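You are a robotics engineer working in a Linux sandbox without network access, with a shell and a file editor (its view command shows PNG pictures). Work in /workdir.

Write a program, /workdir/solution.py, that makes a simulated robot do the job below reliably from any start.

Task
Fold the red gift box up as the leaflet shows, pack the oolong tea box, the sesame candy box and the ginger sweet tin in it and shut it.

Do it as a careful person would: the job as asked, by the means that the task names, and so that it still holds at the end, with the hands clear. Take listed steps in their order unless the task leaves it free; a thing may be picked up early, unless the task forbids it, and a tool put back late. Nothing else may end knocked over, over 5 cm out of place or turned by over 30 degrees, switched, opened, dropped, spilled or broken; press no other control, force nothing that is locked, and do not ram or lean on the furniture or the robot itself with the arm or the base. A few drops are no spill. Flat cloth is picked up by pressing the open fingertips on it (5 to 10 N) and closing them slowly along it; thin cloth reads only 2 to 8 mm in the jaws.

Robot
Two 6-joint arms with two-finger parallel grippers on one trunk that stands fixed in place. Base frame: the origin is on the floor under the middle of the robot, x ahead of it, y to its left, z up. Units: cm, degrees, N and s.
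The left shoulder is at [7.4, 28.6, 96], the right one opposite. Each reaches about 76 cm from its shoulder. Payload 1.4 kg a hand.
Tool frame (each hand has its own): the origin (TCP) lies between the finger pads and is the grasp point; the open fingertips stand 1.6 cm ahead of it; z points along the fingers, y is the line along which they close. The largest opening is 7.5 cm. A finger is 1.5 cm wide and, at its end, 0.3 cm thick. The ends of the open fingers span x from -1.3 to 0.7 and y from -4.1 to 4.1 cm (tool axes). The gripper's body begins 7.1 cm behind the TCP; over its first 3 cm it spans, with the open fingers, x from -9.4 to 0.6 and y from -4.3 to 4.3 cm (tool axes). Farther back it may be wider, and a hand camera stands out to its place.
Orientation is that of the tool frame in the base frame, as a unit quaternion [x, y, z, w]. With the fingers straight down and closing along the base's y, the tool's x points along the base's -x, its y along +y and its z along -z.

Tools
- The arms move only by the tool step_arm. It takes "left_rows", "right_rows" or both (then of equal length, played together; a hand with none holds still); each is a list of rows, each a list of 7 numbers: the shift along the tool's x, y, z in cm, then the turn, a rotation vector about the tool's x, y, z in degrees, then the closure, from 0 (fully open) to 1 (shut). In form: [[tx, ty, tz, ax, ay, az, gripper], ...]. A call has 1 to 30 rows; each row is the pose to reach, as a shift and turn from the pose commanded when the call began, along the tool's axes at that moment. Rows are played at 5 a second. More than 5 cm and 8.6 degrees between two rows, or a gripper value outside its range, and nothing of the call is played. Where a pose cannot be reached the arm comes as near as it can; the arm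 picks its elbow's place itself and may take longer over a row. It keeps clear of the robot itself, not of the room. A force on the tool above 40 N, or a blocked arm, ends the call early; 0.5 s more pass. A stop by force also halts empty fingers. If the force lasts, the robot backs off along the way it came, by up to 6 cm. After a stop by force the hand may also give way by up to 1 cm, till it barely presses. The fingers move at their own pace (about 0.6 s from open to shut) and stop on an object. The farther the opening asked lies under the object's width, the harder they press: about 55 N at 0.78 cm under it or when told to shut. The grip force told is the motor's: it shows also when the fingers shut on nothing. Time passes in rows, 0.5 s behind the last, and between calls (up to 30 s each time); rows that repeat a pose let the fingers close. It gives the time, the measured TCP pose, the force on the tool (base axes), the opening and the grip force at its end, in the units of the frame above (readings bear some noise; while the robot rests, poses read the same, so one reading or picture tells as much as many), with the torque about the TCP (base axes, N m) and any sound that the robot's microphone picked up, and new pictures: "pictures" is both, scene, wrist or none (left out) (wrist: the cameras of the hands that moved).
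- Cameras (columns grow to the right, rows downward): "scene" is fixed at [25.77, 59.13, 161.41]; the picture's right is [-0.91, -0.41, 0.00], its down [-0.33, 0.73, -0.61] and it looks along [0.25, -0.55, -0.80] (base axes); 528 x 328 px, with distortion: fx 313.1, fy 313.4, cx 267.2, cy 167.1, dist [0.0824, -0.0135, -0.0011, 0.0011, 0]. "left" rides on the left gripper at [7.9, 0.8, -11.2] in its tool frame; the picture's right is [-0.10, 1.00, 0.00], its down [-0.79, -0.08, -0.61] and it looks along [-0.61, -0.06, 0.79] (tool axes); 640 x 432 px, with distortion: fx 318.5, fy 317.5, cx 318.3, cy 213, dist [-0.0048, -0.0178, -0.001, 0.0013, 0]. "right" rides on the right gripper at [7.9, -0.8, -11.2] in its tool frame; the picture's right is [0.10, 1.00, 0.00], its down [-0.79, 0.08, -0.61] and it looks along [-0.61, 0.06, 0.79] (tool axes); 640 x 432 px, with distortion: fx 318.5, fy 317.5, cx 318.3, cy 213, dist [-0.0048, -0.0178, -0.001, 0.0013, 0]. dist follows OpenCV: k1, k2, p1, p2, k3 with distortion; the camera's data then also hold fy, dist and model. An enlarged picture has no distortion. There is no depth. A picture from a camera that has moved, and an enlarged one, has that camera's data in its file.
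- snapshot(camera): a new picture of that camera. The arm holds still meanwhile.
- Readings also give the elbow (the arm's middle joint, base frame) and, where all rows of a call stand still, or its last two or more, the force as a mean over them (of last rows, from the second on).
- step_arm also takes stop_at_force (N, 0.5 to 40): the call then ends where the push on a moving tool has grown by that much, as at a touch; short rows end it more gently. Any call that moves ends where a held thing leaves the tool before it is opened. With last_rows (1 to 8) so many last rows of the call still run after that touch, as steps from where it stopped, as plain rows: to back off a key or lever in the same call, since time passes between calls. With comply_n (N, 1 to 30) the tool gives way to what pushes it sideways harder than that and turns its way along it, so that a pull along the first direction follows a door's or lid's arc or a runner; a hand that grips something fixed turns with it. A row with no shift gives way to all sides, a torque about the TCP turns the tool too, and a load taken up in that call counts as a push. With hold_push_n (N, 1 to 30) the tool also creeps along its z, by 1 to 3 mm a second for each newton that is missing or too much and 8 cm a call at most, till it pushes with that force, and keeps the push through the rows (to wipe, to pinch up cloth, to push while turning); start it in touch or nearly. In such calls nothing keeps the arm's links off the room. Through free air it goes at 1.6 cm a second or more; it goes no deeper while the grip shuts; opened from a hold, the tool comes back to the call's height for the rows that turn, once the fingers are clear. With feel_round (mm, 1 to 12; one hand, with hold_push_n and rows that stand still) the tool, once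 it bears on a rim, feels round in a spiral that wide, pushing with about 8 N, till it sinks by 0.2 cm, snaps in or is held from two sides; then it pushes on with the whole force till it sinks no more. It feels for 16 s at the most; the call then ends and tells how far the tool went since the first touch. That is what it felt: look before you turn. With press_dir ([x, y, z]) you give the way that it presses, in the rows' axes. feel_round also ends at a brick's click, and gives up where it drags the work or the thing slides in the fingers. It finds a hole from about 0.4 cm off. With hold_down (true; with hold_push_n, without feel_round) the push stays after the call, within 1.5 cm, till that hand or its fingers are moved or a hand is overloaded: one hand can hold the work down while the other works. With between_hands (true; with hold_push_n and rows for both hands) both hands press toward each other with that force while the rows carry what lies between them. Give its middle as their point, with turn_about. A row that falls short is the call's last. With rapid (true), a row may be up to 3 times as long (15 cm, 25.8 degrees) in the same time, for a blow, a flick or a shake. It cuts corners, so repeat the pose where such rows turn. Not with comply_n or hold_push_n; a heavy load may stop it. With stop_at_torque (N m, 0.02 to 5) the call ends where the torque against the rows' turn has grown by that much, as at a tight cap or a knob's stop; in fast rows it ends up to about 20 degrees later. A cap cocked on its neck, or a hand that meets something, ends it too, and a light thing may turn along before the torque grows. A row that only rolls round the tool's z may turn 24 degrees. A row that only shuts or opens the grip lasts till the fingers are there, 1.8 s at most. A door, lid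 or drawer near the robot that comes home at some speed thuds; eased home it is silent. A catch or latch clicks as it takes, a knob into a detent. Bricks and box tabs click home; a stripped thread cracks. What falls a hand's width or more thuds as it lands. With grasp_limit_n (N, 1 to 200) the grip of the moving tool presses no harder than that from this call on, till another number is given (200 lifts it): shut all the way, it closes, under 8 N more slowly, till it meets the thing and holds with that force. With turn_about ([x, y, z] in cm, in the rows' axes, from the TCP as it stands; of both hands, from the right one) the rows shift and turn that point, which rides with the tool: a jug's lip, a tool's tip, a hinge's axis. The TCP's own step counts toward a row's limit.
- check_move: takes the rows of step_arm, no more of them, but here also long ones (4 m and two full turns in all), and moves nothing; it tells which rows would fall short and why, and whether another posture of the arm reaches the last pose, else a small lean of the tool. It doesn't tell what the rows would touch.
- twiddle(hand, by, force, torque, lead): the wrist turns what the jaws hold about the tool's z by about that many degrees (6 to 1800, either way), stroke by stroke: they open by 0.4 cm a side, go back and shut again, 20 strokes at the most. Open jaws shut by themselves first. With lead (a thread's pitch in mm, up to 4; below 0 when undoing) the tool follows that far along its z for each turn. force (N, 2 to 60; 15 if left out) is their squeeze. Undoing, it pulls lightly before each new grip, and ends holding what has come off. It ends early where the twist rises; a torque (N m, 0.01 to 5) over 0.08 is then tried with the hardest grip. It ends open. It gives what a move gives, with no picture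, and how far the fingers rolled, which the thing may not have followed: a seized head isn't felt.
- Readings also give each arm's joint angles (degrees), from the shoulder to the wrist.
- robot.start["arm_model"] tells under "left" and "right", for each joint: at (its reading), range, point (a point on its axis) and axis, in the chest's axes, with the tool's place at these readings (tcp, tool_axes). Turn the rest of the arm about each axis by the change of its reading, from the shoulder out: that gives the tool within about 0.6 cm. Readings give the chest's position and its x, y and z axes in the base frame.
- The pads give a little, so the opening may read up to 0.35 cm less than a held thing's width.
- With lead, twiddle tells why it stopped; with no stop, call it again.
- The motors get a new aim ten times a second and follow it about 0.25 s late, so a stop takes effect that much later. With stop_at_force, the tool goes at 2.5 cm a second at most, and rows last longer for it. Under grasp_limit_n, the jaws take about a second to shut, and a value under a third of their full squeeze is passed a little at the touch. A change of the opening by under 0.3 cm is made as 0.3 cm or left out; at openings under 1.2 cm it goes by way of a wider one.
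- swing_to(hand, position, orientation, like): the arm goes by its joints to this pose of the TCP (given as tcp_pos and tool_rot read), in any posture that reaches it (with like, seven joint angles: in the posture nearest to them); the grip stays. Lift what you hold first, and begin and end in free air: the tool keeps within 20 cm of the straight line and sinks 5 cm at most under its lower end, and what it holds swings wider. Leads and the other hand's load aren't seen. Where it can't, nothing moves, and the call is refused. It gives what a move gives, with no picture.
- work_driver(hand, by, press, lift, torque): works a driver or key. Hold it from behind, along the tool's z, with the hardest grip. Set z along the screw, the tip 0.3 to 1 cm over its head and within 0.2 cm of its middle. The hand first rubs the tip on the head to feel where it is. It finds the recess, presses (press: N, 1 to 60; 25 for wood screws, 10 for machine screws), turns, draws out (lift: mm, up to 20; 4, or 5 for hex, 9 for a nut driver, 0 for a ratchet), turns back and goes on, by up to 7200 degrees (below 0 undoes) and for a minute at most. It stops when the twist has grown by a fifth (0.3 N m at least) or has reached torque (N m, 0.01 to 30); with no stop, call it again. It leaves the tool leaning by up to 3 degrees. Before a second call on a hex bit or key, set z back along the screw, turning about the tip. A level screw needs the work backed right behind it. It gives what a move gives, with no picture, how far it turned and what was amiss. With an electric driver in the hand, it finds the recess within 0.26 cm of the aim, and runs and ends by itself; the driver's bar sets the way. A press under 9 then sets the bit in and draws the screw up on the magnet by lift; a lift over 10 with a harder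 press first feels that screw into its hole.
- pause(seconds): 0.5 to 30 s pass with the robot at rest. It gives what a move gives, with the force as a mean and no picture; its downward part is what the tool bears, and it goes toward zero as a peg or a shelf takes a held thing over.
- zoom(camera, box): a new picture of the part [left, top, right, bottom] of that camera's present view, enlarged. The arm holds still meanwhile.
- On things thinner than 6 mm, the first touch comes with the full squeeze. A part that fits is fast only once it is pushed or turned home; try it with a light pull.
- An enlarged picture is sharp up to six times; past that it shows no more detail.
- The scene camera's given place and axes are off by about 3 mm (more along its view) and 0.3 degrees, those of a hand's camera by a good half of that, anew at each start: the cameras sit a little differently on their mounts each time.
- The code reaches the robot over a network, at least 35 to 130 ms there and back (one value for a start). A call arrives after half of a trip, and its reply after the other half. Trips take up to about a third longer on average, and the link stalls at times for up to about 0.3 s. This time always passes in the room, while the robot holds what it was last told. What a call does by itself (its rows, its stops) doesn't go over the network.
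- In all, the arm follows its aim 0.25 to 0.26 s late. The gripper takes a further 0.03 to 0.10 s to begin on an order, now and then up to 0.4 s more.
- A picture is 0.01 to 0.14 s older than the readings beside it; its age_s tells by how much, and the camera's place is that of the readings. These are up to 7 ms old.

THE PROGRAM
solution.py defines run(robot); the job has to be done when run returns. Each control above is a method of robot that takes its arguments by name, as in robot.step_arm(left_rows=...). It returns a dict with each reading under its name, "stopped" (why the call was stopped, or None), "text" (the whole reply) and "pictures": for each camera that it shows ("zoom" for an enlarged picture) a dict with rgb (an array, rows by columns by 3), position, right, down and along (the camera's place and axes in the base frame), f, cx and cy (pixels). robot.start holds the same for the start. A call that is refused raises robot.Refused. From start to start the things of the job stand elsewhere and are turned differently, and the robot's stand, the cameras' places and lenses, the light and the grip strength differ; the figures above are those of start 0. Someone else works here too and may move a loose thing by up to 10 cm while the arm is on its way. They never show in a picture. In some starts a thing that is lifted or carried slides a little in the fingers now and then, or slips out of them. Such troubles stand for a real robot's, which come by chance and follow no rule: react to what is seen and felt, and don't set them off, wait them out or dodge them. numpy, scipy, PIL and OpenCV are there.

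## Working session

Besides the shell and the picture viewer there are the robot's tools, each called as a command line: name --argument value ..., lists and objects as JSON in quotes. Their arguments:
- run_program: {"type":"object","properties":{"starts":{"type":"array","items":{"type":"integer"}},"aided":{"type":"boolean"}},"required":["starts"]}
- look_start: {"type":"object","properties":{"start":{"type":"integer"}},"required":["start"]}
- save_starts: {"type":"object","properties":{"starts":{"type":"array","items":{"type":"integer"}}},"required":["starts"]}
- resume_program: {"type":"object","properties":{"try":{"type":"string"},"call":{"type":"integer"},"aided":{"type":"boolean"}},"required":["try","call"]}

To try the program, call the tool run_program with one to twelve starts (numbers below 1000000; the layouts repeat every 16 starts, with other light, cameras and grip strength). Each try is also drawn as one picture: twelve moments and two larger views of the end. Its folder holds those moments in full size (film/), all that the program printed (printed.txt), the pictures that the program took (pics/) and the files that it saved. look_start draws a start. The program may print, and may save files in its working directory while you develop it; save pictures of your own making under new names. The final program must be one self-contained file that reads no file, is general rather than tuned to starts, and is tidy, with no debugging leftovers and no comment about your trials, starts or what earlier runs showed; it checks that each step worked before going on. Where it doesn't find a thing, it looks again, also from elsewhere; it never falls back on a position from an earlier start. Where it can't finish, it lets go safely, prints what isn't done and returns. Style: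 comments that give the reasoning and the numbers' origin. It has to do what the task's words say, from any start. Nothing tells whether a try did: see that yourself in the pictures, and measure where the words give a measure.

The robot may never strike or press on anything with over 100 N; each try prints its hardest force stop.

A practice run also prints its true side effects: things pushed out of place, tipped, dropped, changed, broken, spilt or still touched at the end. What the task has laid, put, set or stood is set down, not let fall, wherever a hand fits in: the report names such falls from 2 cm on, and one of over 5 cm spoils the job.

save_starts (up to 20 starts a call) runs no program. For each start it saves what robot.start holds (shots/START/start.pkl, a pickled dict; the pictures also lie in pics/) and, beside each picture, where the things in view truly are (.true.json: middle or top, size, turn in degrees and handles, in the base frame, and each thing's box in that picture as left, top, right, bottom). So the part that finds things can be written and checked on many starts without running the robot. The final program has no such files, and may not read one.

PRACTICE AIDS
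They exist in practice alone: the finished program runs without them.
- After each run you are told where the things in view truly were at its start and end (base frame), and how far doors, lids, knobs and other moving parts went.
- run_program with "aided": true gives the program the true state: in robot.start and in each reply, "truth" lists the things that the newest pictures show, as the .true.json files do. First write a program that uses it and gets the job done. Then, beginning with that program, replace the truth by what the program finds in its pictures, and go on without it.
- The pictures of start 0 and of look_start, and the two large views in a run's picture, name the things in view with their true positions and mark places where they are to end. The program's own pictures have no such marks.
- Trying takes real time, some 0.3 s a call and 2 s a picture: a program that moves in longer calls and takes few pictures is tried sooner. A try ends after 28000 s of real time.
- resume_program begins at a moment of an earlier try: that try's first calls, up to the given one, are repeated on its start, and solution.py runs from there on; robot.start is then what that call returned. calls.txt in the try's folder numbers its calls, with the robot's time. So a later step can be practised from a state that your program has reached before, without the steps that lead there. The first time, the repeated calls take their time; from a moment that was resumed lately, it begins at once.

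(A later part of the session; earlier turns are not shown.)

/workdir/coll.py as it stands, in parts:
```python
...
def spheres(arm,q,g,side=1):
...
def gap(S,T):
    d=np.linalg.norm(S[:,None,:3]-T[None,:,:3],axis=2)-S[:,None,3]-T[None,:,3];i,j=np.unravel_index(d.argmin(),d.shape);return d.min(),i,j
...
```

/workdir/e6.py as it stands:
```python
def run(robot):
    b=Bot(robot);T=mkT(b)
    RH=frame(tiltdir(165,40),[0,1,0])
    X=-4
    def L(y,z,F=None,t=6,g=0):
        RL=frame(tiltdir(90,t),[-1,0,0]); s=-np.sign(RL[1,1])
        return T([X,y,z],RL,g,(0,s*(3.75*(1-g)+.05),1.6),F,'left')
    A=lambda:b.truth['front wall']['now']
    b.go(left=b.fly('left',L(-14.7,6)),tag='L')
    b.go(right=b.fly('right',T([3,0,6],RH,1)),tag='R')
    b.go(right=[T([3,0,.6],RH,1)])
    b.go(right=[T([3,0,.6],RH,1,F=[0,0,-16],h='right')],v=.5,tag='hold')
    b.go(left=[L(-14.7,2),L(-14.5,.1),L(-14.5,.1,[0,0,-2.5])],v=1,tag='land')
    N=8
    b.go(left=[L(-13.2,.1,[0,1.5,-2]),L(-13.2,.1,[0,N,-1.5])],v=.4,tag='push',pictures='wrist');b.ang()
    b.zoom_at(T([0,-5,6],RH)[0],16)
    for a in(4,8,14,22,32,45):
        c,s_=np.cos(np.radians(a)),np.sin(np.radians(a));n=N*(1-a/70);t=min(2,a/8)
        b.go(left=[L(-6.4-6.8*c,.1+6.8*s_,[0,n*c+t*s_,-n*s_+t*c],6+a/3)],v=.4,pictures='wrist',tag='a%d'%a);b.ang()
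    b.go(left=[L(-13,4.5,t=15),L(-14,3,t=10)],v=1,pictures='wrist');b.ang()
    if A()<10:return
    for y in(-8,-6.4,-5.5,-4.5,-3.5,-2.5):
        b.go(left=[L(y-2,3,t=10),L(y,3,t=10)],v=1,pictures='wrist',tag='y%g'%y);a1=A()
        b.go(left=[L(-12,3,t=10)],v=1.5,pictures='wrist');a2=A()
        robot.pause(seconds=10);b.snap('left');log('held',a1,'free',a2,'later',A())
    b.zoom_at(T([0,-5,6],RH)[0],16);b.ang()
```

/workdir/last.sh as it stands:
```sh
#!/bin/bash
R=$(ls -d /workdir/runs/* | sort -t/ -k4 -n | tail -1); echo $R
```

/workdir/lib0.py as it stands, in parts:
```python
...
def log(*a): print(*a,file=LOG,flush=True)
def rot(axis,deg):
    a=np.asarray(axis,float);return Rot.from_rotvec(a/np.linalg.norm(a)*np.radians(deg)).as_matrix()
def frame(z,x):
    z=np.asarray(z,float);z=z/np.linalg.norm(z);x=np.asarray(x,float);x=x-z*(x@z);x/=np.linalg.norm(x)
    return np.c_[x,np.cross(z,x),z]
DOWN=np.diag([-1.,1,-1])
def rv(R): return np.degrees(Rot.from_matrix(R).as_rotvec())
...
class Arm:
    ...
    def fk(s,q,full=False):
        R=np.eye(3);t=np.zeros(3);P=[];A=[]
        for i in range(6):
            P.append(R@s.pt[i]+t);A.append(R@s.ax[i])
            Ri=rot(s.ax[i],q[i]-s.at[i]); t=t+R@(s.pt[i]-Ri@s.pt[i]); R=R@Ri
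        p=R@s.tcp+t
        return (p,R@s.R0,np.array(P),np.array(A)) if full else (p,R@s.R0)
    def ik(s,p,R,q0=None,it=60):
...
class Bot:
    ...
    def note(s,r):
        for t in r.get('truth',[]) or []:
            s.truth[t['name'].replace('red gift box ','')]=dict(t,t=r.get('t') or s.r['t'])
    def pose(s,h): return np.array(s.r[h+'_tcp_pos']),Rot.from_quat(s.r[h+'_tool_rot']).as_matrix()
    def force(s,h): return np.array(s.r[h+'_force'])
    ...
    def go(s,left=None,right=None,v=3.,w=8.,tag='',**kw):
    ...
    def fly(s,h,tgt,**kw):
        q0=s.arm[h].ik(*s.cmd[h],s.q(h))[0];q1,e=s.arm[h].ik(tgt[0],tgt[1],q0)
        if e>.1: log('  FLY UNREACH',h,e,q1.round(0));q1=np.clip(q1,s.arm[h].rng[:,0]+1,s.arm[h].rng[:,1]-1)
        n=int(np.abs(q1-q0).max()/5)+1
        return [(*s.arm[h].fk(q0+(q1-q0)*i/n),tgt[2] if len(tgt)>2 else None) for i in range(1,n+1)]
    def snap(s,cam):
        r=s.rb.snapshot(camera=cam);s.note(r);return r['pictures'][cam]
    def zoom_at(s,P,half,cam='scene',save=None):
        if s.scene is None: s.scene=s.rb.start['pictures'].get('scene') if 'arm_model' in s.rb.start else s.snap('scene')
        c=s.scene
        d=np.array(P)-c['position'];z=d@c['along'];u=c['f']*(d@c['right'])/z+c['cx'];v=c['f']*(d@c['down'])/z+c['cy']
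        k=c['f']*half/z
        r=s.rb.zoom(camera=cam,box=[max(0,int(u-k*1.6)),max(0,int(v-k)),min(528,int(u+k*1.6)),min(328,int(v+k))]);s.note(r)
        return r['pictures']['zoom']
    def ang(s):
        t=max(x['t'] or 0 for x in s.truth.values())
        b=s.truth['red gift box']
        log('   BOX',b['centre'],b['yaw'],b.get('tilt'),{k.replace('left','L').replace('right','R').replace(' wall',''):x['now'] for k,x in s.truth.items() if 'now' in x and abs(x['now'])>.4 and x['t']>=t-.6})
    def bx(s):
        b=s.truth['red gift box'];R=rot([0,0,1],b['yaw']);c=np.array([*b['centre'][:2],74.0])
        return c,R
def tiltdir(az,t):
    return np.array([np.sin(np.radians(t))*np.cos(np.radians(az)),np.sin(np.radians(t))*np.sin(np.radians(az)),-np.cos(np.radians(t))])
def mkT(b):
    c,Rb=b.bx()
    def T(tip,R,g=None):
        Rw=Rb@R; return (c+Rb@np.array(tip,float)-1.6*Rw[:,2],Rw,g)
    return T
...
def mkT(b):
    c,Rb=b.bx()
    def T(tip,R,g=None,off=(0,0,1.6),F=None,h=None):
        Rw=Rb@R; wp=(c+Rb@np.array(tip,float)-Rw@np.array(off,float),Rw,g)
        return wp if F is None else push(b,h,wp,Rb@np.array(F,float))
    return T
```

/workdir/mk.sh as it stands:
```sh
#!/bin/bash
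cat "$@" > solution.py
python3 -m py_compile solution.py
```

```bash
cd /workdir && cat > t2.py <<'EOF'
from coll import *
D=pickle.load(open('probe1.pkl','rb'));X=[]
grp=np.r_[[0]*20,[1]*9,[2]*4,[3]*4,[4]*2,[5]*2,[6]*7,[7]*6]
for W,t in D:
    m=[int(x) for x in re.findall(r'\(row (\d+):',t)];k=min(m)-1 if m else 29
    if k<6 or len(W)<2 or 'body' in t:continue
    S={}
    for h in W:
        q=ARM[h].at
        for j in list(range(5))+[k]:q=ARM[h].ik(*W[h][j][:2],q)[0]
        S[h]=spheres(ARM[h],q,W[h][k][2],SIDE[h])
    A,B=S['left'],S['right'];d=np.linalg.norm(A[:,None,:3]-B[None,:,:3],axis=2)-A[:,None,3]-B[None,:,3]
    M=np.array([[d[grp==a][:,grp==b].min() for b in range(8)] for a in range(8)]);X.append((bool(m),M,k))
H=np.array([M for h,M,k in X if h]);F=np.array([M for h,M,k in X if not h])
print(len(H),len(F));print('free p2');print(np.percentile(F,2,axis=0).round(1));print('hit min');print(H.min(0).round(1))
print(np.bincount([k for h,M,k in X if h]))
print([ (i,t[:60]) for i,(W,t) in enumerate(D[:40]) if len(W)==2][:30])
EOF
python3 t2.py
```

```text
181 469
free p2
[[-1.9 -2.  -2.5 -0.4  2.3  6.6  9.2 19.4]
 [-2.1 -2.5 -3.3 -1.1  1.8  6.1  8.8 19.3]
 [-2.8 -3.4 -4.7 -2.3 -4.2 -2.4  0.7 11.8]
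 [-0.4 -1.1 -2.9 -1.1 -1.6  2.4  4.7 17.3]
 [ 1.3  1.5 -3.2  0.1 -4.1 -1.7  0.8 11.3]
 [ 4.7  5.3 -1.6  3.9 -2.8 -4.2 -3.1  8.2]
 [ 7.7  7.9  0.2  6.  -1.2 -2.9 -4.3  8.2]
 [16.1 15.8  8.2 13.4  5.7  5.1  6.2 17.3]]
hit min
[[-1.8 -2.1 -2.6 -0.8 -0.7  3.3  6.8 20.5]
 [-2.3 -2.8 -2.8 -1.3 -1.2  4.7  8.  20.3]
 [-3.1 -2.9 -1.1 -2.1 -1.1  4.5  5.4  8.1]
 [-1.5 -1.6 -3.  -1.1 -1.5  2.8  6.5 16.9]
 [-0.8  0.  -0.8 -1.1 -1.7 -1.   2.1  9.6]
 [ 4.3  3.6  4.3  0.6 -1.2  3.9  2.5  2.6]
 [ 6.6  6.6  4.4  3.2  0.2  0.3  1.7  2.7]
 [16.4 16.9 10.1 10.   7.8  6.1  7.8 17. ]]
[ 0  0  0  0  0  0  0  1  1  0  4  1  0  9  7  5 10  8  8 11  9 10  9 12 17 14  8 12 12 13]
[(0, 'every row is in reach'), (1, 'every row is in reach'), (2, 'every row is in reach'), (4, 'every row is in reach'), (5, 'every row is in reach'), (6, 'every row is in reach'), (8, 'left hand would fall short: row 24, 25, 26 (row 24: the arm '), (9, 'every row is in reach'), (10, 'left hand would fall short: row 21 (row 21: the arm would me'), (12, 'right hand would fall short: row 29, 30 (row 29: the arm wou'), (13, 'every row is in reach'), (14, 'every row is in reach'), (16, 'every row is in reach'), (17, 'right hand would fall short: row 30 (row 30: the arm would m'), (18, 'left hand would fall short: row 19, 20 (row 19: the arm woul'), (20, 'left hand would fall short: row 19, 20, 21 (row 19: the arm '), (21, 'left hand would fall short: row 19, 20, 21 (row 19: the arm '), (22, 'every row is in reach'), (24, 'left hand would fall short: row 25 (row 25: the arm would me'), (25, 'left hand would fall short: row 22 (row 22: the arm would me'), (26, 'left hand would fall short: row 22 (row 22: the arm would me'), (28, 'left hand would fall short: row 20 (row 20: the arm would me'), (29, 'left hand would fall short: row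 15 (row 15: the arm would me'), (30, 'every row is in reach'), (32, 'every row is in reach'), (33, 'every row is in reach'), (34, 'every row is in reach'), (36, 'every row is in reach'), (37, 'left hand would fall short: row 15 (row 15: the arm would me'), (38, 'every row is in reach')]
```

```bash
cd /workdir && cat > e7.py <<'EOF'
def run(robot):
    import time
    b=Bot(robot)
    b.go(right=b.fly('right',(np.array([30,-25,95.]),DOWN,0)))
    b.go(left=b.fly('left',(np.array([30,40,95.]),DOWN,0)))
    rg=np.random.default_rng(0);D=[];t0=time.time()
    def rows(h,W):
        p0,R0=b.cmd[h];return [[*map(float,R0.T@(p-p0)),*map(float,rv(R0.T@R)),float(g)] for p,R,g in W]
    def samp(h,p,away):
        for _ in range(50):
            R=frame(tiltdir(rg.uniform(0,360),rg.uniform(0,55)),tiltdir(rg.uniform(0,360),90))
            q,e=b.arm[h].ik(p,R,b.q(h),25);q2,e2=b.arm[h].ik(p+away,R,q,25)
            if e<.05 and e2<.05 and min((q-b.arm[h].rng[:,0]).min(),(b.arm[h].rng[:,1]-q).min(),(q2-b.arm[h].rng[:,0]).min(),(b.arm[h].rng[:,1]-q2).min())>4:return R,q,q2
    def lead(h,q2,g):
        q0=b.q(h);return [(*b.arm[h].fk(q0+(q2-q0)*i/3),g) for i in range(1,4)]
    for k in range(16):
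        p=np.array([rg.uniform(32,45),rg.uniform(-10,5),84]);s=samp('right',p,np.zeros(3))
        if s is None:continue
        g=k%2;b.go(right=b.fly('right',(p,s[0],g)));b.go(right=[(None,None,g)]*3)
        for j in range(30):
            if j==15*(k%2) or j==15-15*(k%2):gl=j//15;b.go(left=[(None,None,gl)]*4)
            pp=p+rg.uniform(-1,1,3)*[6,2,4];aw=np.array([rg.uniform(-8,8),27,rg.uniform(0,4)]);s=samp('left',pp,aw)
            if s is None:continue
            W=lead('left',s[2],gl)+[(pp+aw*(1-i/27),s[0],gl) for i in range(1,28)]
            try:r=robot.check_move(left_rows=rows('left',W))
            except robot.Refused as e:continue
            D.append((b.q('right'),g,W,r['text']))
    pickle.dump(D,open('probe.pkl','wb'));log(len(D),time.time()-t0)
EOF
./mk.sh lib0.py e7.py
```

```text
(no output)
```

run_program --starts '[4]' --aided true

```text
start 4: the program ran to its end; ended at 183 s after 548 calls; force stops 0; side effects: none; picture: runs/019_start4/film.png
truly, at the start (base frame, cm): red gift box middle [36.2, 15.2, 74.1], turned -87.0 degrees; oolong tea box middle [56.4, -20.7, 75.5], turned 97.0 degrees; red gift box inside top [36.6, 15.2, 74.3], turned -87.0 degrees; sesame candy box middle [48.9, -21.7, 75.3], turned 97.0 degrees; ginger sweet tin middle [41.2, -22.7, 75.3], turned 97.0 degrees; red gift box front wall middle [26.4, 14.6, 74.1], turned to 0.0 degrees (shut 90.0, open 0.0); red gift box right front ear middle [27.2, 1.8, 74.1], turned to -0.0 degrees (shut 90.0, open 0.0); red gift box right outer wall middle [36.9, 1.4, 74.1], turned to 0.0 degrees (shut 90.0, open 0.0); red gift box left front ear middle [25.8, 27.5, 74.1], turned to -0.0 degrees (shut 90.0, open 0.0); red gift box back wall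 middle [46.0, 15.7, 74.1], turned to -0.0 degrees (shut 90.0, open 0.0); red gift box left outer wall middle [35.5, 28.9, 74.1], turned to 0.0 degrees (shut 90.0, open 0.0); red gift box right wall top middle [37.1, -2.3, 74.1], turned to 0.0 degrees (shut 90.0, open 0.0); red gift box right back ear middle [46.5, 2.8, 74.1], turned to 0.0 degrees (shut 90.0, open 0.0); red gift box left wall top middle [35.3, 32.6, 74.1], turned to 0.0 degrees (shut 90.0, open 0.0); red gift box right inner wall middle [37.3, -6.0, 74.1], turned to 0.0 degrees (shut 90.0, open 0.0); red gift box left back ear middle [45.2, 28.5, 74.1], turned to 0.0 degrees (shut 90.0, open 0.0)
truly, at the end (base frame, cm): red gift box middle [36.2, 15.2, 74.1], turned -87.0 degrees; oolong tea box middle [56.4, -20.7, 75.5], turned 97.0 degrees; red gift box inside top [36.6, 15.2, 74.3], turned -87.0 degrees; sesame candy box middle [48.9, -21.7, 75.3], turned 97.0 degrees; ginger sweet tin middle [41.2, -22.7, 75.3], turned 97.0 degrees; red gift box right outer wall middle [36.9, 1.4, 74.1], turned to 0.0 degrees (shut 90.0, open 0.0); red gift box right front ear middle [27.2, 1.8, 74.1], turned to -0.0 degrees (shut 90.0, open 0.0); red gift box right wall top middle [37.1, -2.3, 74.1], turned to 0.0 degrees (shut 90.0, open 0.0); red gift box right inner wall middle [37.3, -6.0, 74.1], turned to 0.0 degrees (shut 90.0, open 0.0); red gift box front wall middle [26.4, 14.6, 74.1], turned to 0.0 degrees (shut 90.0, open 0.0); red gift box right back ear middle [46.5, 2.8, 74.1], turned to 0.0 degrees (shut 90.0, open 0.0); red gift box back wall middle [46.0, 15.7, 74.1], turned to -0.0 degrees (shut 90.0, open 0.0); red gift box left inner wall middle [35.1, 36.3, 74.1], turned to 0.0 degrees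 (shut 90.0, open 0.0); red gift box left wall top middle [35.3, 32.6, 74.1], turned to 0.0 degrees (shut 90.0, open 0.0); red gift box left outer wall middle [35.5, 28.9, 74.1], turned to 0.0 degrees (shut 90.0, open 0.0); red gift box left front ear middle [25.8, 27.5, 74.1], turned to -0.0 degrees (shut 90.0, open 0.0)
truly, parts that move: red gift box front wall turns from 90 (shut) to 0 (open) degrees: 0 at the start, 0 to 0 on the way, 0 at the end; red gift box right front ear turns from 90 (shut) to 0 (open) degrees: -0 at the start, -0 to -0 on the way, -0 at the end; red gift box right outer wall turns from 90 (shut) to 0 (open) degrees: 0 at the start, 0 to 0 on the way, 0 at the end; red gift box left front ear turns from 90 (shut) to 0 (open) degrees: -0 at the start, -0 to -0 on the way, -0 at the end; red gift box back wall turns from 90 (shut) to 0 (open) degrees: -0 at the start, -0 to -0 on the way, -0 at the end; red gift box left outer wall turns from 90 (shut) to 0 (open) degrees: 0 at the start, 0 to 0 on the way, 0 at the end; red gift box right wall top turns from 90 (shut) to 0 (open) degrees: 0 at the start, 0 to 0 on the way, 0 at the end; red gift box right back ear turns from 90 (shut) to 0 (open) degrees: 0 at the start, 0 to 0 on the way, 0 at the end
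```

```bash
cd /workdir && R=$(./last.sh); tail -3 $R/log.txt | cut -c1-200; cp $R/probe.pkl probe2.pkl; cat > t2.py <<'EOF'
from coll import *
D=pickle.load(open('probe2.pkl','rb'));G=[];FR=[]
for qr,g,W,t in D:
    m=[int(x) for x in re.findall(r'\(row (\d+):',t)];k=min(m)-1 if m else 29
    if k<4 or 'body' in t:continue
    q=ARM['left'].at
    for j in list(range(3))+[k]:q=ARM['left'].ik(*W[j][:2],q)[0]
    (G if m else FR).append((*gap(spheres(ARM['left'],q,W[k][2],1),spheres(ARM['right'],qr,g,-1)),g+W[k][2]))
G=np.array(G);FR=np.array(FR);print(len(G),len(FR))
print('hit',np.percentile(G[:,0],[0,5,25,50,75,95,100]),'free',np.percentile(FR[:,0],[0,5,25,50]))
print(G[np.argsort(-G[:,0])[:14]].T);print(G[np.argsort(G[:,0])[:14]].T)
from scipy.optimize import differential_evolution
B=pickle.load(open('body.pkl','rb'));hit=np.array([h for h,S in B]);S=np.array([S[:-6] for h,S in B])
def dist(x):
    o=[]
    for a,z0,z1,w in(x[:4],x[4:8]):
        d=np.sqrt(np.maximum(S[...,0]-a,0)**2+np.maximum(0,np.maximum(z0-S[...,2],S[...,2]-z1))**2+np.maximum(np.abs(S[...,1])-w,0)**2)-S[...,3];o.append(d.min(1))
    return np.min(o,0)
def f(x):
    d=dist(x);return np.minimum(np.abs(d[hit]),3).sum()+np.minimum(np.maximum(-d[~hit],0),3).sum()
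r=differential_evolution(f,[(5,25),(60,95),(80,120),(5,70)]*2,seed=1,maxiter=150,popsize=12);print(r.x,r.fun,np.percentile(dist(r.x)[hit],[0,5,25,50,75,95,100]))
EOF
python3 t2.py
```

```text
480 164.72894096374512
403 63
hit [-4.11 -2.23 -1.51 -0.94 -0.2   0.75  1.73] free [-4.29 -2.43 -1.68 -1.19]
[[ 1.73  1.45  1.44  1.31  1.28  1.26  1.17  1.12  1.11  1.07  1.06  1.04  0.97  0.96]
 [16.   23.   23.   37.   30.   23.   38.   38.   38.   18.   38.   20.   20.   20.  ]
 [38.   38.   38.   38.   38.   28.   38.   38.   38.   38.   38.   38.   38.   38.  ]
 [ 0.    1.    1.    0.    1.    2.    2.    1.    2.    0.    2.    1.    1.    2.  ]]
[[-4.11 -3.43 -3.41 -2.87 -2.75 -2.63 -2.62 -2.59 -2.47 -2.46 -2.4  -2.35 -2.32 -2.28]
 [29.   29.   29.   16.    7.   23.   29.   29.   24.   17.    7.    5.    8.   22.  ]
 [33.   18.   33.   29.   29.   29.   22.    4.   20.   29.   29.   28.   29.   20.  ]
 [ 2.    1.    1.    0.    0.    1.    0.    1.    0.    1.    1.    1.    0.    0.  ]]
[20.14 88.73 86.76 45.49 24.64 85.34 82.81 48.4 ] 59.54614172419145 [-1.9  -0.7  -0.18  0.01  0.22  0.66  1.58]
```

```bash
cd /workdir && cat > t2.py <<'EOF'
from coll import *
from scipy.optimize import differential_evolution
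B=pickle.load(open('body.pkl','rb'));hit=np.array([h for h,S in B]);S=np.array([S[:-6] for h,S in B])
def dist(x):
    a,z0,dz,w,m=x
    return (np.sqrt(np.maximum(S[...,0]-a,0)**2+np.maximum(0,np.maximum(z0-S[...,2],S[...,2]-z0-dz))**2+np.maximum(np.abs(S[...,1])-w,0)**2)-S[...,3]-m).min(1)
def f(x):
    d=dist(x);return np.minimum(np.abs(d[hit]),3).sum()+np.minimum(np.maximum(-d[~hit],0),3).sum()
r=differential_evolution(f,[(5,25),(60,95),(0,20),(5,70),(0,8)],seed=1,maxiter=150,popsize=12);print(r.x,r.fun,np.percentile(dist(r.x)[hit],[0,5,25,50,75,95,100]))
EOF
python3 t2.py; python3 - <<'EOF'
import json
for t in json.load(open('shots/5/pics/000_scene.true.json')) if isinstance(json.load(open('shots/5/pics/000_scene.true.json')),list) else json.load(open('shots/5/pics/000_scene.true.json')).get('things',[]):
    if 'front wall' in t['name'] or 'inner' in t['name'] or t['name']=='red gift box': print(t)
EOF
```

```text
[18.36 70.8  14.97 43.2   0.  ] 156.4090138298038 [-1.8  -1.5  -1.02 -0.59  0.2   1.73  4.91]
{'name': 'red gift box', 'centre': [40.8, 11.5, 74.1], 'size': [20.6, 12.8, 0.3], 'yaw': -77.0, 'tilt': 0, 'foot_top_z': [74.0, 74.3], 'box': [260, 170, 309, 233]}
{'name': 'red gift box front wall', 'centre': [31.3, 9.3, 74.1], 'moves': 'turns', 'axis': [-0.23, 0.97, 0.0], 'pivot': [34.5, 10.0, 74.1], 'now': 0.0, 'shut_open': [90.0, 0.0], 'box': [301, 170, 331, 230]}
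{'name': 'red gift box right inner wall', 'centre': [45.6, -9.1, 74.1], 'handles': [[46.1, -11.6, 74.1]], 'moves': 'turns', 'axis': [-0.97, -0.23, 0.0], 'pivot': [44.8, -5.9, 74.1], 'now': 0.0, 'shut_open': [90.0, 0.0], 'box': [261, 134, 298, 152]}
```

```bash
cd /workdir && cat > box.py <<'EOF'
import numpy as np
def _rot(a,deg):
    x,y,z=a;t=np.radians(deg);K=np.array([[0,-z,y],[z,0,-x],[-y,x,0.]]);return np.eye(3)+np.sin(t)*K+(1-np.cos(t))*K@K
def both(P): return P+[(-x,y) for x,y in P[::-1]]
PANELS={'floor':(None,None,None,both([(10.33,-6.4),(10.33,6.4)])),
 'front wall':('floor',(0,-6.4),(-1,0,0),both([(10.1,-13.2),(10.1,-6.4)])),
 'back wall':('floor',(0,6.4),(1,0,0),both([(10.1,6.4),(10.1,13.25)])),
 'lid':('back wall',(0,13.25),(1,0,0),both([(9.3,13.25),(9.3,25.72)])),
 'tuck flap':('lid',(0,25.72),(1,0,0),both([(8.85,25.72),(8.85,29.6),(8.15,31.3),(6.45,32.0)]))}
for s,n in((1,'right '),(-1,'left ')):
    m=lambda P:[(s*x,y) for x,y in P][::s];ax=(0,-s,0)
    ear=[(10,6.75),(15.7,6.75),(16.05,7.1),(16.05,11.4),(13.6,12.8),(10,13.05)]
    PANELS[n+'back ear']=('back wall',(s*10,0),ax,m(ear))
    PANELS[n+'front ear']=('front wall',(s*10,0),ax,m([(x,-y) for x,y in ear[::-1]]))
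    PANELS[n+'outer wall']=('floor',(s*10.33,0),ax,m([(10.33,-6.55),(17.13,-6.55),(17.13,6.55),(10.33,6.55)]))
    PANELS[n+'wall top']=(n+'outer wall',(s*17.13,0),ax,m([(17.13,-6.15),(17.8,-6.15),(17.8,6.15),(17.13,6.15)]))
    PANELS[n+'inner wall']=(n+'wall top',(s*17.8,0),ax,m([(17.8,-6.15),(24.55,-5.85),(24.55,5.85),(17.8,6.15)]))
    PANELS[n+'lid wing']=('lid',(s*9.18,0),ax,m([(9.18,13.4),(10.7,13.8),(12.2,14.8),(13.8,16.7),(15.15,18.8),(15.15,23),(9.18,25.15)]))
def frames(ang):
    F={'floor':(np.eye(3),np.array([0,0,.15]))}
    for k,(par,pt,ax,_) in PANELS.items():
        if par:
            R0,t0=F[par];R=_rot(ax,ang.get(k,0));p=np.array([*pt,0.]);F[k]=(R0@R,t0+R0@(p-R@p))
    return F
def panel_dist(C,ang):
    out={}
    for k,(R,t) in frames(ang).items():
        P=np.array(PANELS[k][3]);L=(C-t)@R;E=np.roll(P,-1,0)-P;D=L[:,None,:2]-P
        u=np.clip((D*E).sum(2)/(E*E).sum(1),0,1);d=np.linalg.norm(D-u[...,None]*E,axis=2).min(1)
        inside=(E[:,0]*D[...,1]-E[:,1]*D[...,0]>=0).all(1);out[k]=np.hypot(np.where(inside,0,d),L[:,2])-.15
    return out
EOF
cat > plan.py <<'EOF'
from coll import *
from box import *
def fast_ik(h,p,R):
    """closed form seed + polish"""
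    a=ARM[h];w=p+R@[-4.4,0,-16.6];az=np.degrees(np.arctan2(w[1]-a.pt[0][1],w[0]-a.pt[0][0]));sg=a.ax[0][2]
    best=None
    u=np.array([np.cos(np.radians(az)),np.sin(np.radians(az)),0]);t=np.cross([0,0,1],u)
    roll=np.degrees(np.arctan2(R[:,1]@t,-R[:,0]@u if abs(R[2,2])>.5 else -R[2,0]))
    for j7 in(0,80,-80):
        q,e=a.ik(p,R,[az*sg,30,80,50,90,j7],25)
        if best is None or e<best[1]:best=(q,e)
        if e<.03:break
    return best
def bodygap(S):
    S=S[:-6];o=[]
    for a,z0,z1,w in((20.14,88.73,86.76,45.49),(24.64,85.34,82.81,48.4)):
        o.append((np.sqrt(np.maximum(S[:,0]-a,0)**2+np.maximum(z0-S[:,2],S[:,2]-z1)**2+np.maximum(np.abs(S[:,1])-w,0)**2)-S[:,3]).min())
    return min(o)
class Pose:
    def __init__(s,x,y,yaw):s.c=np.array([x,y,74.]);s.R=rot([0,0,1],yaw)
    def hand(s,h,tip,R,g,off=(0,0,1.6)):
        Rw=s.R@R;p=s.c+s.R@np.array(tip,float)-Rw@np.array(off,float);q,e=fast_ik(h,p,Rw);a=ARM[h]
        m=np.minimum(q-a.rng[:,0],a.rng[:,1]-q);S=spheres(a,q,g,SIDE[h])
        return dict(q=q,ok=e<.05,lim=m.min() if e<.05 else -e,S=S,body=bodygap(S),table=np.delete(S[:,2]-S[:,3],[0,1,2,3,10,11,12,13]).min()-74)
    def panels(s,H,ang,skip=()):
        S=H['S'];D=panel_dist((S[:,:3]-s.c)@s.R,ang);F=frames(ang)
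        D={k:(d-S[:,3]) for k,d in D.items() if k not in skip and not(abs(F[k][0][2,2])>.999 and F[k][1][2]<.3)}
        if not D:return 9,''
        k=min(D,key=lambda k:D[k].min());return D[k].min(),'%s/%d'%(k,D[k].argmin())
def ori(az,tilt,xaz): 
    """tool pointing to az with tilt; before the tilt its x lay along xaz"""
    return rot([np.sin(np.radians(az)),-np.cos(np.radians(az)),0],tilt)@frame([0,0,-1],tiltdir(xaz,90))
def holder(P,h,tip,others,states,g=1,azs=range(0,360,20),tilts=(10,20,30,40,50),xazs=range(0,360,30),n=4):
    out=[]
    for az in azs:
      for t in tilts:
        for xa in xazs:
            H=P.hand(h,tip,ori(az,t,xa),g)
            if H['lim']<3:continue
            ga=min([gap(H['S'],o['S'])[0] for o in others]+[9]);pg=min([P.panels(H,a) for a in states]+[(9,'')])
            out.append((min(ga,pg[0]+1,H['table']+1,H['body']+1,H['lim']/3),az,t,xa,ga,pg,H['table'],H['body'],H['q']))
    out.sort(key=lambda x:-x[0])
    for o in out[:n]:print('%.1f az %d tilt %d xaz %d gap %.1f'%o[:5],'panel %.1f %s'%o[5],'table %.1f body %.1f'%o[6:8],o[8].round(0))
def show(H,tag=''):print(tag,'lim %.0f body %.1f table %.1f'%(H['lim'],H['body'],H['table']),H['q'].round(0))
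EOF
cat > p1.py <<'EOF'
from plan import *
import time;t0=time.time()
P=Pose(40.8,11.5,-77)
def fing(R,d,g=0):return (0,-np.sign(R[:,1]@d)*(3.75*(1-g)+.05),1.6)
for xa in(0,180):
    W=[]
    for y,z,t in((-14.5,0,6),(-11,5,20),(-3.5,3,10)):
        R=ori(90,t,xa);W.append(P.hand('left',[-4,y,z],R,0,fing(R,[0,1,0])));show(W[-1],xa)
    holder(P,'right',[3,0,.3],W,[{'front wall':a} for a in(60,90,110)],azs=range(100,260,20),tilts=(20,30,40,50,60))
print(time.time()-t0)
EOF
python3 p1.py
```

```text
0 lim -6 body 1.1 table 4.2 [ 32.  18. 143.  15.  94. 118.]
0 lim -6 body 0.4 table 8.3 [ 34.   4. 144.  18. 104. 118.]
0 lim -2 body 7.2 table 7.1 [ 20.  23. 124.  25.  95. 118.]
3.7 az 180 tilt 30 xaz 270 gap 5.5 panel 2.7 front wall/26 table 3.4 body 9.4 [36. 68. 56. 44. 63. 26.]
3.2 az 180 tilt 40 xaz 270 gap 6.5 panel 2.2 right front ear/33 table 2.7 body 9.5 [34. 66. 64. 33. 53. 26.]
3.1 az 180 tilt 20 xaz 270 gap 3.1 panel 2.8 front wall/4 table 4.0 body 9.3 [39. 73. 43. 55. 72. 28.]
2.8 az 160 tilt 20 xaz 270 gap 2.8 panel 1.9 front wall/26 table 4.0 body 7.5 [40. 64. 60. 41. 77. 29.]
180 lim 50 body 1.7 table 4.3 [ 44.  29. 125.  23.  95. -33.]
180 lim 49 body 1.0 table 8.7 [ 46.  18. 126.  25. 107. -33.]
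180 lim 56 body 8.7 table 7.1 [ 31.  33. 108.  32.  97. -46.]
1.7 az 180 tilt 50 xaz 270 gap 2.0 panel 0.7 right front ear/33 table 1.9 body 10.1 [31. 67. 69. 23. 43. 27.]
1.6 az 180 tilt 40 xaz 240 gap 1.6 panel 1.6 right front ear/26 table 1.0 body 10.1 [32. 66. 68. 30. 53. 54.]
1.4 az 160 tilt 50 xaz 240 gap 2.6 panel 0.4 right front ear/26 table 1.0 body 6.0 [ 32.  57.  97. -10.  53.  62.]
1.1 az 160 tilt 40 xaz 240 gap 1.3 panel 0.1 front wall/26 table 2.3 body 6.4 [34. 55. 90.  6. 61. 59.]
10.724045276641846
```

```bash
cd /workdir && cat >> lib0.py <<'EOF'
def ori(az,tilt,xaz):
    return rot([np.sin(np.radians(az)),-np.cos(np.radians(az)),0],tilt)@frame([0,0,-1],tiltdir(xaz,90))
def fing(R,d,g=0):return (0,-np.sign(R[:,1]@d)*(3.75*(1-g)+.05),1.6)
def seed_ik(a,p,R):
    w=p+R@[-4.4,0,-16.6];az=np.degrees(np.arctan2(w[1]-a.pt[0][1],w[0]-a.pt[0][0]))*a.ax[0][2];best=None
    for j7 in(0,80,-80):
        q,e=a.ik(p,R,[az,30,80,50,90,j7],25)
        if best is None or e<best[1]:best=(q,e)
        if e<.03:break
    return best
def _fly(s,h,tgt,**kw):
    q0=s.arm[h].ik(*s.cmd[h],s.q(h))[0];q1,e=seed_ik(s.arm[h],tgt[0],tgt[1])
    if e>.1: log('  FLY UNREACH',h,e,q1.round(0));q1=np.clip(q1,s.arm[h].rng[:,0]+1,s.arm[h].rng[:,1]-1)
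    n=int(np.abs(q1-q0).max()/5)+1
    return [(*s.arm[h].fk(q0+(q1-q0)*i/n),tgt[2] if len(tgt)>2 else None) for i in range(1,n+1)]
Bot.fly=_fly
def park(b,h,z=96):
    b.go(**{h:b.fly(h,(np.array([32,38 if h=='left' else -30,z]),DOWN,None))})
EOF
python3 - <<'EOF'
s=open('e6.py').read()
s=s.replace("RH=frame(tiltdir(165,40),[0,1,0])","RH=ori(180,45,260)").replace("[3,0,","[4,0,")
open('e6.py','w').write(s)
EOF
./mk.sh lib0.py e6.py
```

```text
(no output)
```

run_program --starts '[5]' --aided true

```text
start 5: the program ran to its end; ended at 29 s after 14 calls; force stops 0; side effects: gift box is still touched; picture: runs/020_start5/film.png
truly, at the start (base frame, cm): red gift box middle [40.8, 11.5, 74.1], turned -77.0 degrees; oolong tea box middle [40.5, -36.4, 75.5], turned 5.0 degrees; red gift box inside top [41.2, 11.6, 74.3], turned -77.0 degrees; sesame candy box middle [39.8, -28.9, 75.3], turned 5.0 degrees; ginger sweet tin middle [39.1, -21.1, 75.3], turned 5.0 degrees; red gift box front wall middle [31.3, 9.3, 74.1], turned to 0.0 degrees (shut 90.0, open 0.0); red gift box right front ear middle [34.3, -3.2, 74.1], turned to -0.0 degrees (shut 90.0, open 0.0); red gift box right outer wall middle [43.9, -1.9, 74.1], turned to 0.0 degrees (shut 90.0, open 0.0); red gift box left front ear middle [28.5, 21.8, 74.1], turned to -0.0 degrees (shut 90.0, open 0.0); red gift box right wall top middle [44.7, -5.6, 74.1], turned to 0.0 degrees (shut 90.0, open 0.0); red gift box right inner wall middle [45.6, -9.1, 74.1], turned to 0.0 degrees (shut 90.0, open 0.0); red gift box left outer wall middle [37.7, 24.9, 74.1], turned to 0.0 degrees (shut 90.0, open 0.0); gift tray middle [39.8, -28.9, 74.7], turned 5.0 degrees; red gift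 box back wall middle [50.3, 13.7, 74.1], turned to -0.0 degrees (shut 90.0, open 0.0); red gift box right back ear middle [53.1, 1.1, 74.1], turned to 0.0 degrees (shut 90.0, open 0.0); red gift box left wall top middle [36.8, 28.5, 74.1], turned to 0.0 degrees (shut 90.0, open 0.0)
truly, at the end (base frame, cm): red gift box middle [41.7, 11.5, 74.1], turned -81.0 degrees; oolong tea box middle [40.5, -36.4, 75.5], turned 5.0 degrees; red gift box inside top [42.1, 11.5, 74.3], turned -81.0 degrees; sesame candy box middle [39.8, -28.9, 75.3], turned 5.0 degrees; ginger sweet tin middle [39.1, -21.1, 75.3], turned 5.0 degrees; red gift box front wall middle [32.1, 9.9, 74.1], turned to 0.0 degrees (shut 90.0, open 0.0); red gift box right outer wall middle [44.0, -2.1, 74.2], turned to 0.0 degrees (shut 90.0, open 0.0); red gift box left front ear middle [30.0, 22.6, 74.2], turned to 0.0 degrees (shut 90.0, open 0.0); red gift box right wall top middle [44.6, -5.8, 74.2], turned to -0.0 degrees (shut 90.0, open 0.0); red gift box right back ear middle [53.4, 0.4, 74.2], turned to 0.0 degrees (shut 90.0, open 0.0); red gift box back wall middle [51.4, 13.1, 74.2], turned to 0.0 degrees (shut 90.0, open 0.0); red gift box right front ear middle [34.3, -2.8, 74.2], turned to 0.0 degrees (shut 90.0, open 0.0); red gift box right inner wall middle [45.2, -9.4, 74.2], turned to -0.0 degrees (shut 90.0, open 0.0); red gift box left outer wall middle [39.4, 25.0, 74.2], turned to 0.0 degrees (shut 90.0, open 0.0); red gift box left wall top middle [38.8, 28.7, 74.2], turned to 0.0 degrees (shut 90.0, open 0.0); red gift box right lid wing middle [62.9, 3.1, 74.2], turned to 0.0 degrees (shut 90.0, open 0.0)
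truly, parts that move: red gift box front wall turns from 90 (shut) to 0 (open) degrees: 0 at the start, 0 to 7 on the way, 0 at the end; red gift box right front ear turns from 90 (shut) to 0 (open) degrees: -0 at the start, -0 to -0 on the way, 0 at the end; red gift box right outer wall turns from 90 (shut) to 0 (open) degrees: 0 at the start, 0 to 0 on the way, 0 at the end; red gift box left front ear turns from 90 (shut) to 0 (open) degrees: -0 at the start, -0 to -0 on the way, 0 at the end; red gift box right wall top turns from 90 (shut) to 0 (open) degrees: 0 at the start, 0 to 0 on the way, -0 at the end; red gift box right inner wall turns from 90 (shut) to 0 (open) degrees: 0 at the start, 0 to 0 on the way, -0 at the end; red gift box left outer wall turns from 90 (shut) to 0 (open) degrees: 0 at the start, 0 to 0 on the way, 0 at the end; red gift box back wall turns from 90 (shut) to 0 (open) degrees: -0 at the start, -0 to -0 on the way, 0 at the end
```

```bash
cd /workdir && R=$(./last.sh); cat $R/log.txt | cut -c1-200; ls $R/pics | grep -v json | tr '\n' ' '
```

```text
L t 3.8 l at [28.89 12.79 81.86] err [-0.2  -0.12 -0.13] [0.2 0.5 0.2] F [ 1.2 -2.5 -0.8] w 7.49
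R t 8.2 r at [41.77  6.03 81.2 ] err [-0.18 -0.47  0.07] [-0.4  0.  -0.2] F [-2.4 -0.9  1.3] w 0.0
hold t 13.6 r at [41.91  6.15 75.53] err [2.16 4.14 7.78] [14.3 -1.1  0.5] F [-0.8  0.6 14.4] w 0.0
land t 15.8 l at [29.22 12.86 76.02] err [ 0.21 -0.12  0.26] [-0.3 -0.4  0. ] F [0.  0.7 3.3] w 7.49
push t 19.8 l at [31.32 13.82 76.25] err [-3.85  1.19 -0.95] [ 2.3  8.8 -0.2] F [-3.8 -0.5 -1.6] w 7.49
   BOX [41.5, 11.5, 74.1] -80.0 0 {}
a4 t 20.9 l at [31.51 14.   76.79] err [-3.43  1.34 -1.16] [ 2.5  8.7 -0.2] F [-2.2 -0.6 -2. ] w 7.49
   BOX [41.7, 11.5, 74.1] -80.0 0 {'front': 3.6}
a8 t 21.9 l at [31.47 13.97 77.26] err [-3.15  1.27 -1.2 ] [ 2.4  7.9 -0.4] F [-3.8  0.2 -2.5] w 7.49
   BOX [41.7, 11.5, 74.1] -80.0 0 {'front': 7.0}
a14 t 23.1 l at [33.66 13.17 79.07] err [-0.61  0.39 -0.18] [0.6 1.2 0.1] F [-0.1  1.2 -0.2] w 7.49
   BOX [41.7, 11.5, 74.1] -81.0 0 {}
a22 t 24.3 l at [33.96 12.85 80.06] err [ 0.14 -0.06 -0.08] [-0.   0.4 -0.2] F [ 0.6 -0.7 -1.4] w 7.49
   BOX [41.7, 11.5, 74.1] -81.0 0 {}
a32 t 25.5 l at [33.46 13.09 80.92] err [ 0.05 -0.02 -0.21] [ 0.2  0.2 -0.3] F [ 1.7  0.2 -0.3] w 7.49
   BOX [41.7, 11.5, 74.1] -81.0 0 {}
a45 t 26.9 l at [33.41 13.38 82.19] err [ 0.05 -0.01 -0.15] [-0.   0.4  0. ] F [ 0.6  0.4 -0.7] w 7.49
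   BOX [41.7, 11.5, 74.1] -81.0 0 {}
   BOX [41.7, 11.5, 74.1] -81.0 0 {}
000_left.png 000_right.png 000_scene.png 008_left.png 010_zoom.png 011_left.png 012_left.png 013_left.png 014_left.png 015_left.png 017_left.png 018_left.png 
```

```bash
cd /workdir && cat > p1.py <<'EOF'
from plan import *
P=Pose(48.7,10.7,4)
for xa in(0,180):
    W=[]
    for y,z,t in((-14.5,0,4),(-11,5,20),(-3.5,3,10)):
        R=ori(90,t,xa);W.append(P.hand('right',[-7,y,z],R,0,fing(R,[0,1,0])));show(W[-1],xa)
    if W[0]['ok']:holder(P,'left',[-7,2,.3],W[:2],[{'front wall':a} for a in(60,90,110)],azs=range(230,340,20),tilts=(20,30,40,50,60))
EOF
python3 p1.py
```

```text
0 lim -9 body 7.2 table 4.2 [  41.   47.   91.   39.   87. -118.]
0 lim -9 body 7.1 table 8.3 [  40.   37.   96.   35.   74. -118.]
0 lim -6 body 7.0 table 7.0 [  50.   55.   67.   50.   83. -118.]
180 lim 32 body 9.5 table 4.3 [35. 64. 58. 56. 87. 31.]
180 lim 37 body 12.5 table 8.7 [33. 54. 65. 51. 73. 31.]
180 lim -1 body 9.9 table 6.9 [43. 77. 24. 71. 82. 40.]
4.6 az 310 tilt 20 xaz 240 gap 5.0 panel 5.7 front wall/14 table 3.6 body 8.9 [ 16.  34. 122.   7.  80.  81.]
4.4 az 290 tilt 30 xaz 180 gap 5.4 panel 6.3 front wall/26 table 3.4 body 4.7 [ 14.  38. 115.   8.  67.  22.]
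4.4 az 310 tilt 30 xaz 210 gap 5.2 panel 6.1 front wall/26 table 3.4 body 4.0 [ 15.  33. 126.  -6.  75.  52.]
4.4 az 270 tilt 30 xaz 180 gap 5.6 panel 6.6 front wall/26 table 3.4 body 7.2 [ 12.  45. 102.  24.  61.  18.]
```

```bash
cd /workdir && cat > e6.py <<'EOF'
def run(robot):
    b=Bot(robot);T=mkT(b)
    RH=ori(280,35,180);X=-7;HP=[X,2,.4]
    def L(y,z,F=None,t=4,g=0):
        RL=ori(90,t,180)
        return T([X,y,z],RL,g,fing(RL,[0,1,0],g),F,'right')
    A=lambda:b.truth['front wall']['now']
    def tip():
        p,R=b.pose('right');c,Rb=b.bx();return Rb.T@(p+R@fing(Rb.T@R,[0,1,0])-c)
    b.go(left=b.fly('left',T([X,6,8],RH,1)),right=b.fly('right',L(-15,6)))
    for N,t0,t1,v in((6,4,4,.4),(6,0,0,1.2),(10,4,4,1.2),(10,0,15,1.2),(14,2,2,1.2)):
        b.go(left=[T(HP,RH,1)]);b.go(left=[T(HP,RH,1,F=[0,-N*.5,-20],h='left')],v=1)
        b.go(right=[L(-14.7,2,t=t0),L(-14.5,.1,t=t0),L(-14.5,.1,[0,0,-4],t0)],v=1);z0=tip()[2]
        b.go(right=[L(-13.2,z0,[0,3,-4],t0),L(-13.2,z0,[0,N,-4],t0)],v=.6,pictures='wrist');log(N,t0,t1,v,'land',z0.round(2),'pushed',tip(),b.force('right'),b.force('left'))
        def arc(a):
            c,s_=np.cos(np.radians(a)),np.sin(np.radians(a));n=N*(1-a/80);t=min(2,a/8)
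            return L(-6.4-6.8*c,z0+6.8*s_,[0,n*c+t*s_,-n*s_+t*c],t0+(t1-t0)*min(1,a/20))
        if v<1:
            b.go(right=[arc(0),arc(5)],v=v,pictures='wrist');log('  ',A(),tip())
            for i in range(3):robot.pause(seconds=5);b.r=robot.snapshot(camera='right');b.note(b.r);log('  ',A())
            for a in(8,11,14,18):
                b.go(right=[arc(a)],v=v,pictures='wrist');log('  ',a,A(),tip(),b.force('right'))
                if A()<1:break
        else:
            b.go(right=[arc(0),arc(10),arc(20),arc(35)],v=v,pictures='wrist');log('  ',A(),tip())
        b.ang()
        b.go(right=[L(-16,4,t=10)],v=1.5,pictures='wrist');b.ang()
        if A()>5:break
        b.go(left=[T(HP,RH,1),T([X,2,2],RH,1)]);T=mkT(b)
    if A()<5:return
    b.go(left=[T(HP,RH,1,F=[0,0,-12],h='left')],v=1)
    b.go(right=[L(-15,.4,t=15),L(-12.5,.4,t=15),L(-10.5,2.5,t=15)],v=1)
    for y in(-8,-6.4,-5.5,-4.5,-3.5,-2.5):
        b.go(right=[L(y-2,3,t=15,g=1),L(y,3,t=15,g=1)],v=1,pictures='wrist');a1=A();log(tip(),b.force('right'))
        b.go(right=[L(-12,3,t=15,g=1)],v=1.5,pictures='wrist');a2=A()
        robot.pause(seconds=10);b.snap('right');log('held',a1,'free',a2,'later',A())
    b.zoom_at(T([0,-5,6],RH)[0],16);b.ang()
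EOF
./mk.sh lib0.py e6.py
```

```text
(no output)
```

run_program --starts '[15]' --aided true

```text
start 15: the program crashed; ended at 23 s after 8 calls; force stops 0; side effects: gift box is still touched; gift box front is still touched; picture: runs/021_start15/film.png
truly, at the start (base frame, cm): red gift box middle [48.7, 10.7, 74.1], turned 4.0 degrees; oolong tea box middle [50.7, -26.3, 75.5], turned 30.0 degrees; red gift box inside top [48.7, 11.1, 74.3], turned 4.0 degrees; sesame candy box middle [46.9, -19.7, 75.3], turned 30.0 degrees; ginger sweet tin middle [43.0, -12.9, 75.3], turned 30.0 degrees; red gift box left wall top middle [31.3, 9.5, 74.1], turned to 0.0 degrees (shut 90.0, open 0.0); red gift box left outer wall middle [35.0, 9.7, 74.1], turned to 0.0 degrees (shut 90.0, open 0.0); red gift box left inner wall middle [27.6, 9.2, 74.1], turned to 0.0 degrees (shut 90.0, open 0.0); red gift box left back ear middle [35.2, 19.4, 74.1], turned to 0.0 degrees (shut 90.0, open 0.0); red gift box left front ear middle [36.6, 0.1, 74.1], turned to -0.0 degrees (shut 90.0, open 0.0); red gift box left lid wing middle [35.6, 29.3, 74.1], turned to 0.0 degrees (shut 90.0, open 0.0); red gift box back wall middle [48.0, 20.5, 74.1], turned to -0.0 degrees (shut 90.0, open 0.0); red gift box front wall middle [49.4, 1.0, 74.1], turned to 0.0 degrees (shut 90.0, open 0.0); red gift box lid middle [47.3, 30.1, 74.1], turned to 0.0 degrees (shut 90.0, open 0.0); red gift box right outer wall middle [62.4, 11.7, 74.1], turned to 0.0 degrees (shut 90.0, open 0.0); red gift box right back ear middle [60.9, 21.3, 74.1], turned to 0.0 degrees (shut 90.0, open 0.0)
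truly, at the end (base frame, cm): red gift box middle [48.7, 10.7, 74.1], turned 4.0 degrees; oolong tea box middle [50.7, -26.3, 75.5], turned 30.0 degrees; red gift box inside top [48.7, 11.1, 74.3], turned 4.0 degrees; sesame candy box middle [46.9, -19.7, 75.3], turned 30.0 degrees; ginger sweet tin middle [43.0, -12.9, 75.3], turned 30.0 degrees; red gift box left front ear middle [36.6, 0.1, 74.2], turned to 0.0 degrees (shut 90.0, open 0.0); red gift box left outer wall middle [35.0, 9.7, 74.1], turned to 0.0 degrees (shut 90.0, open 0.0); red gift box front wall middle [49.4, 1.0, 74.2], turned to 0.3 degrees (shut 90.0, open 0.0); red gift box left back ear middle [35.2, 19.4, 74.1], turned to 0.0 degrees (shut 90.0, open 0.0); red gift box back wall middle [48.0, 20.5, 74.1], turned to 0.0 degrees (shut 90.0, open 0.0); red gift box left wall top middle [31.3, 9.5, 74.2], turned to -0.0 degrees (shut 90.0, open 0.0); red gift box left inner wall middle [27.6, 9.2, 74.2], turned to -0.0 degrees (shut 90.0, open 0.0); red gift box left lid wing middle [35.6, 29.3, 74.1], turned to 0.0 degrees (shut 90.0, open 0.0); red gift box lid middle [47.3, 30.1, 74.1], turned to -0.0 degrees (shut 90.0, open 0.0); red gift box right front ear middle [62.3, 2.0, 74.2], turned to -0.0 degrees (shut 90.0, open 0.0); gift tray middle [46.9, -19.7, 74.7], turned 30.0 degrees
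truly, parts that move: red gift box left wall top turns from 90 (shut) to 0 (open) degrees: 0 at the start, 0 to 0 on the way, -0 at the end; red gift box left outer wall turns from 90 (shut) to 0 (open) degrees: 0 at the start, 0 to 0 on the way, 0 at the end; red gift box left inner wall turns from 90 (shut) to 0 (open) degrees: 0 at the start, 0 to 0 on the way, -0 at the end; red gift box left back ear turns from 90 (shut) to 0 (open) degrees: 0 at the start, 0 to 0 on the way, 0 at the end; red gift box left front ear turns from 90 (shut) to 0 (open) degrees: -0 at the start, -0 to -0 on the way, 0 at the end; red gift box left lid wing turns from 90 (shut) to 0 (open) degrees: 0 at the start, 0 to 0 on the way, 0 at the end; red gift box back wall turns from 90 (shut) to 0 (open) degrees: -0 at the start, -0 to -0 on the way, 0 at the end; red gift box front wall turns from 90 (shut) to 0 (open) degrees: 0 at the start, 0 to 0.3 on the way, 0.3 at the end
Traceback (most recent call last):
  File "solution.py", line 172, in run
    for i in range(3):robot.pause(seconds=5);b.r=robot.snapshot(camera='right');b.note(b.r);log('  ',A())
                                                                                ~~~~~~^^^^^
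  File "solution.py", line 47, in note
    s.truth[t['name'].replace('red gift box ','')]=dict(t,t=r.get('t') or s.r['t'])
                                                                          ~~~^^^^^
KeyError: 't'
```

```bash
cd /workdir && R=$(./last.sh); cat $R/log.txt | cut -c1-200
```

```text
6 4 4 0.4 land 0.15 pushed [ -7.12 -12.75   0.22] [ 4.3 -2.4  3.4] [ 0.  4. 19.]
   0.2 [ -7.1  -12.63   0.31]
```

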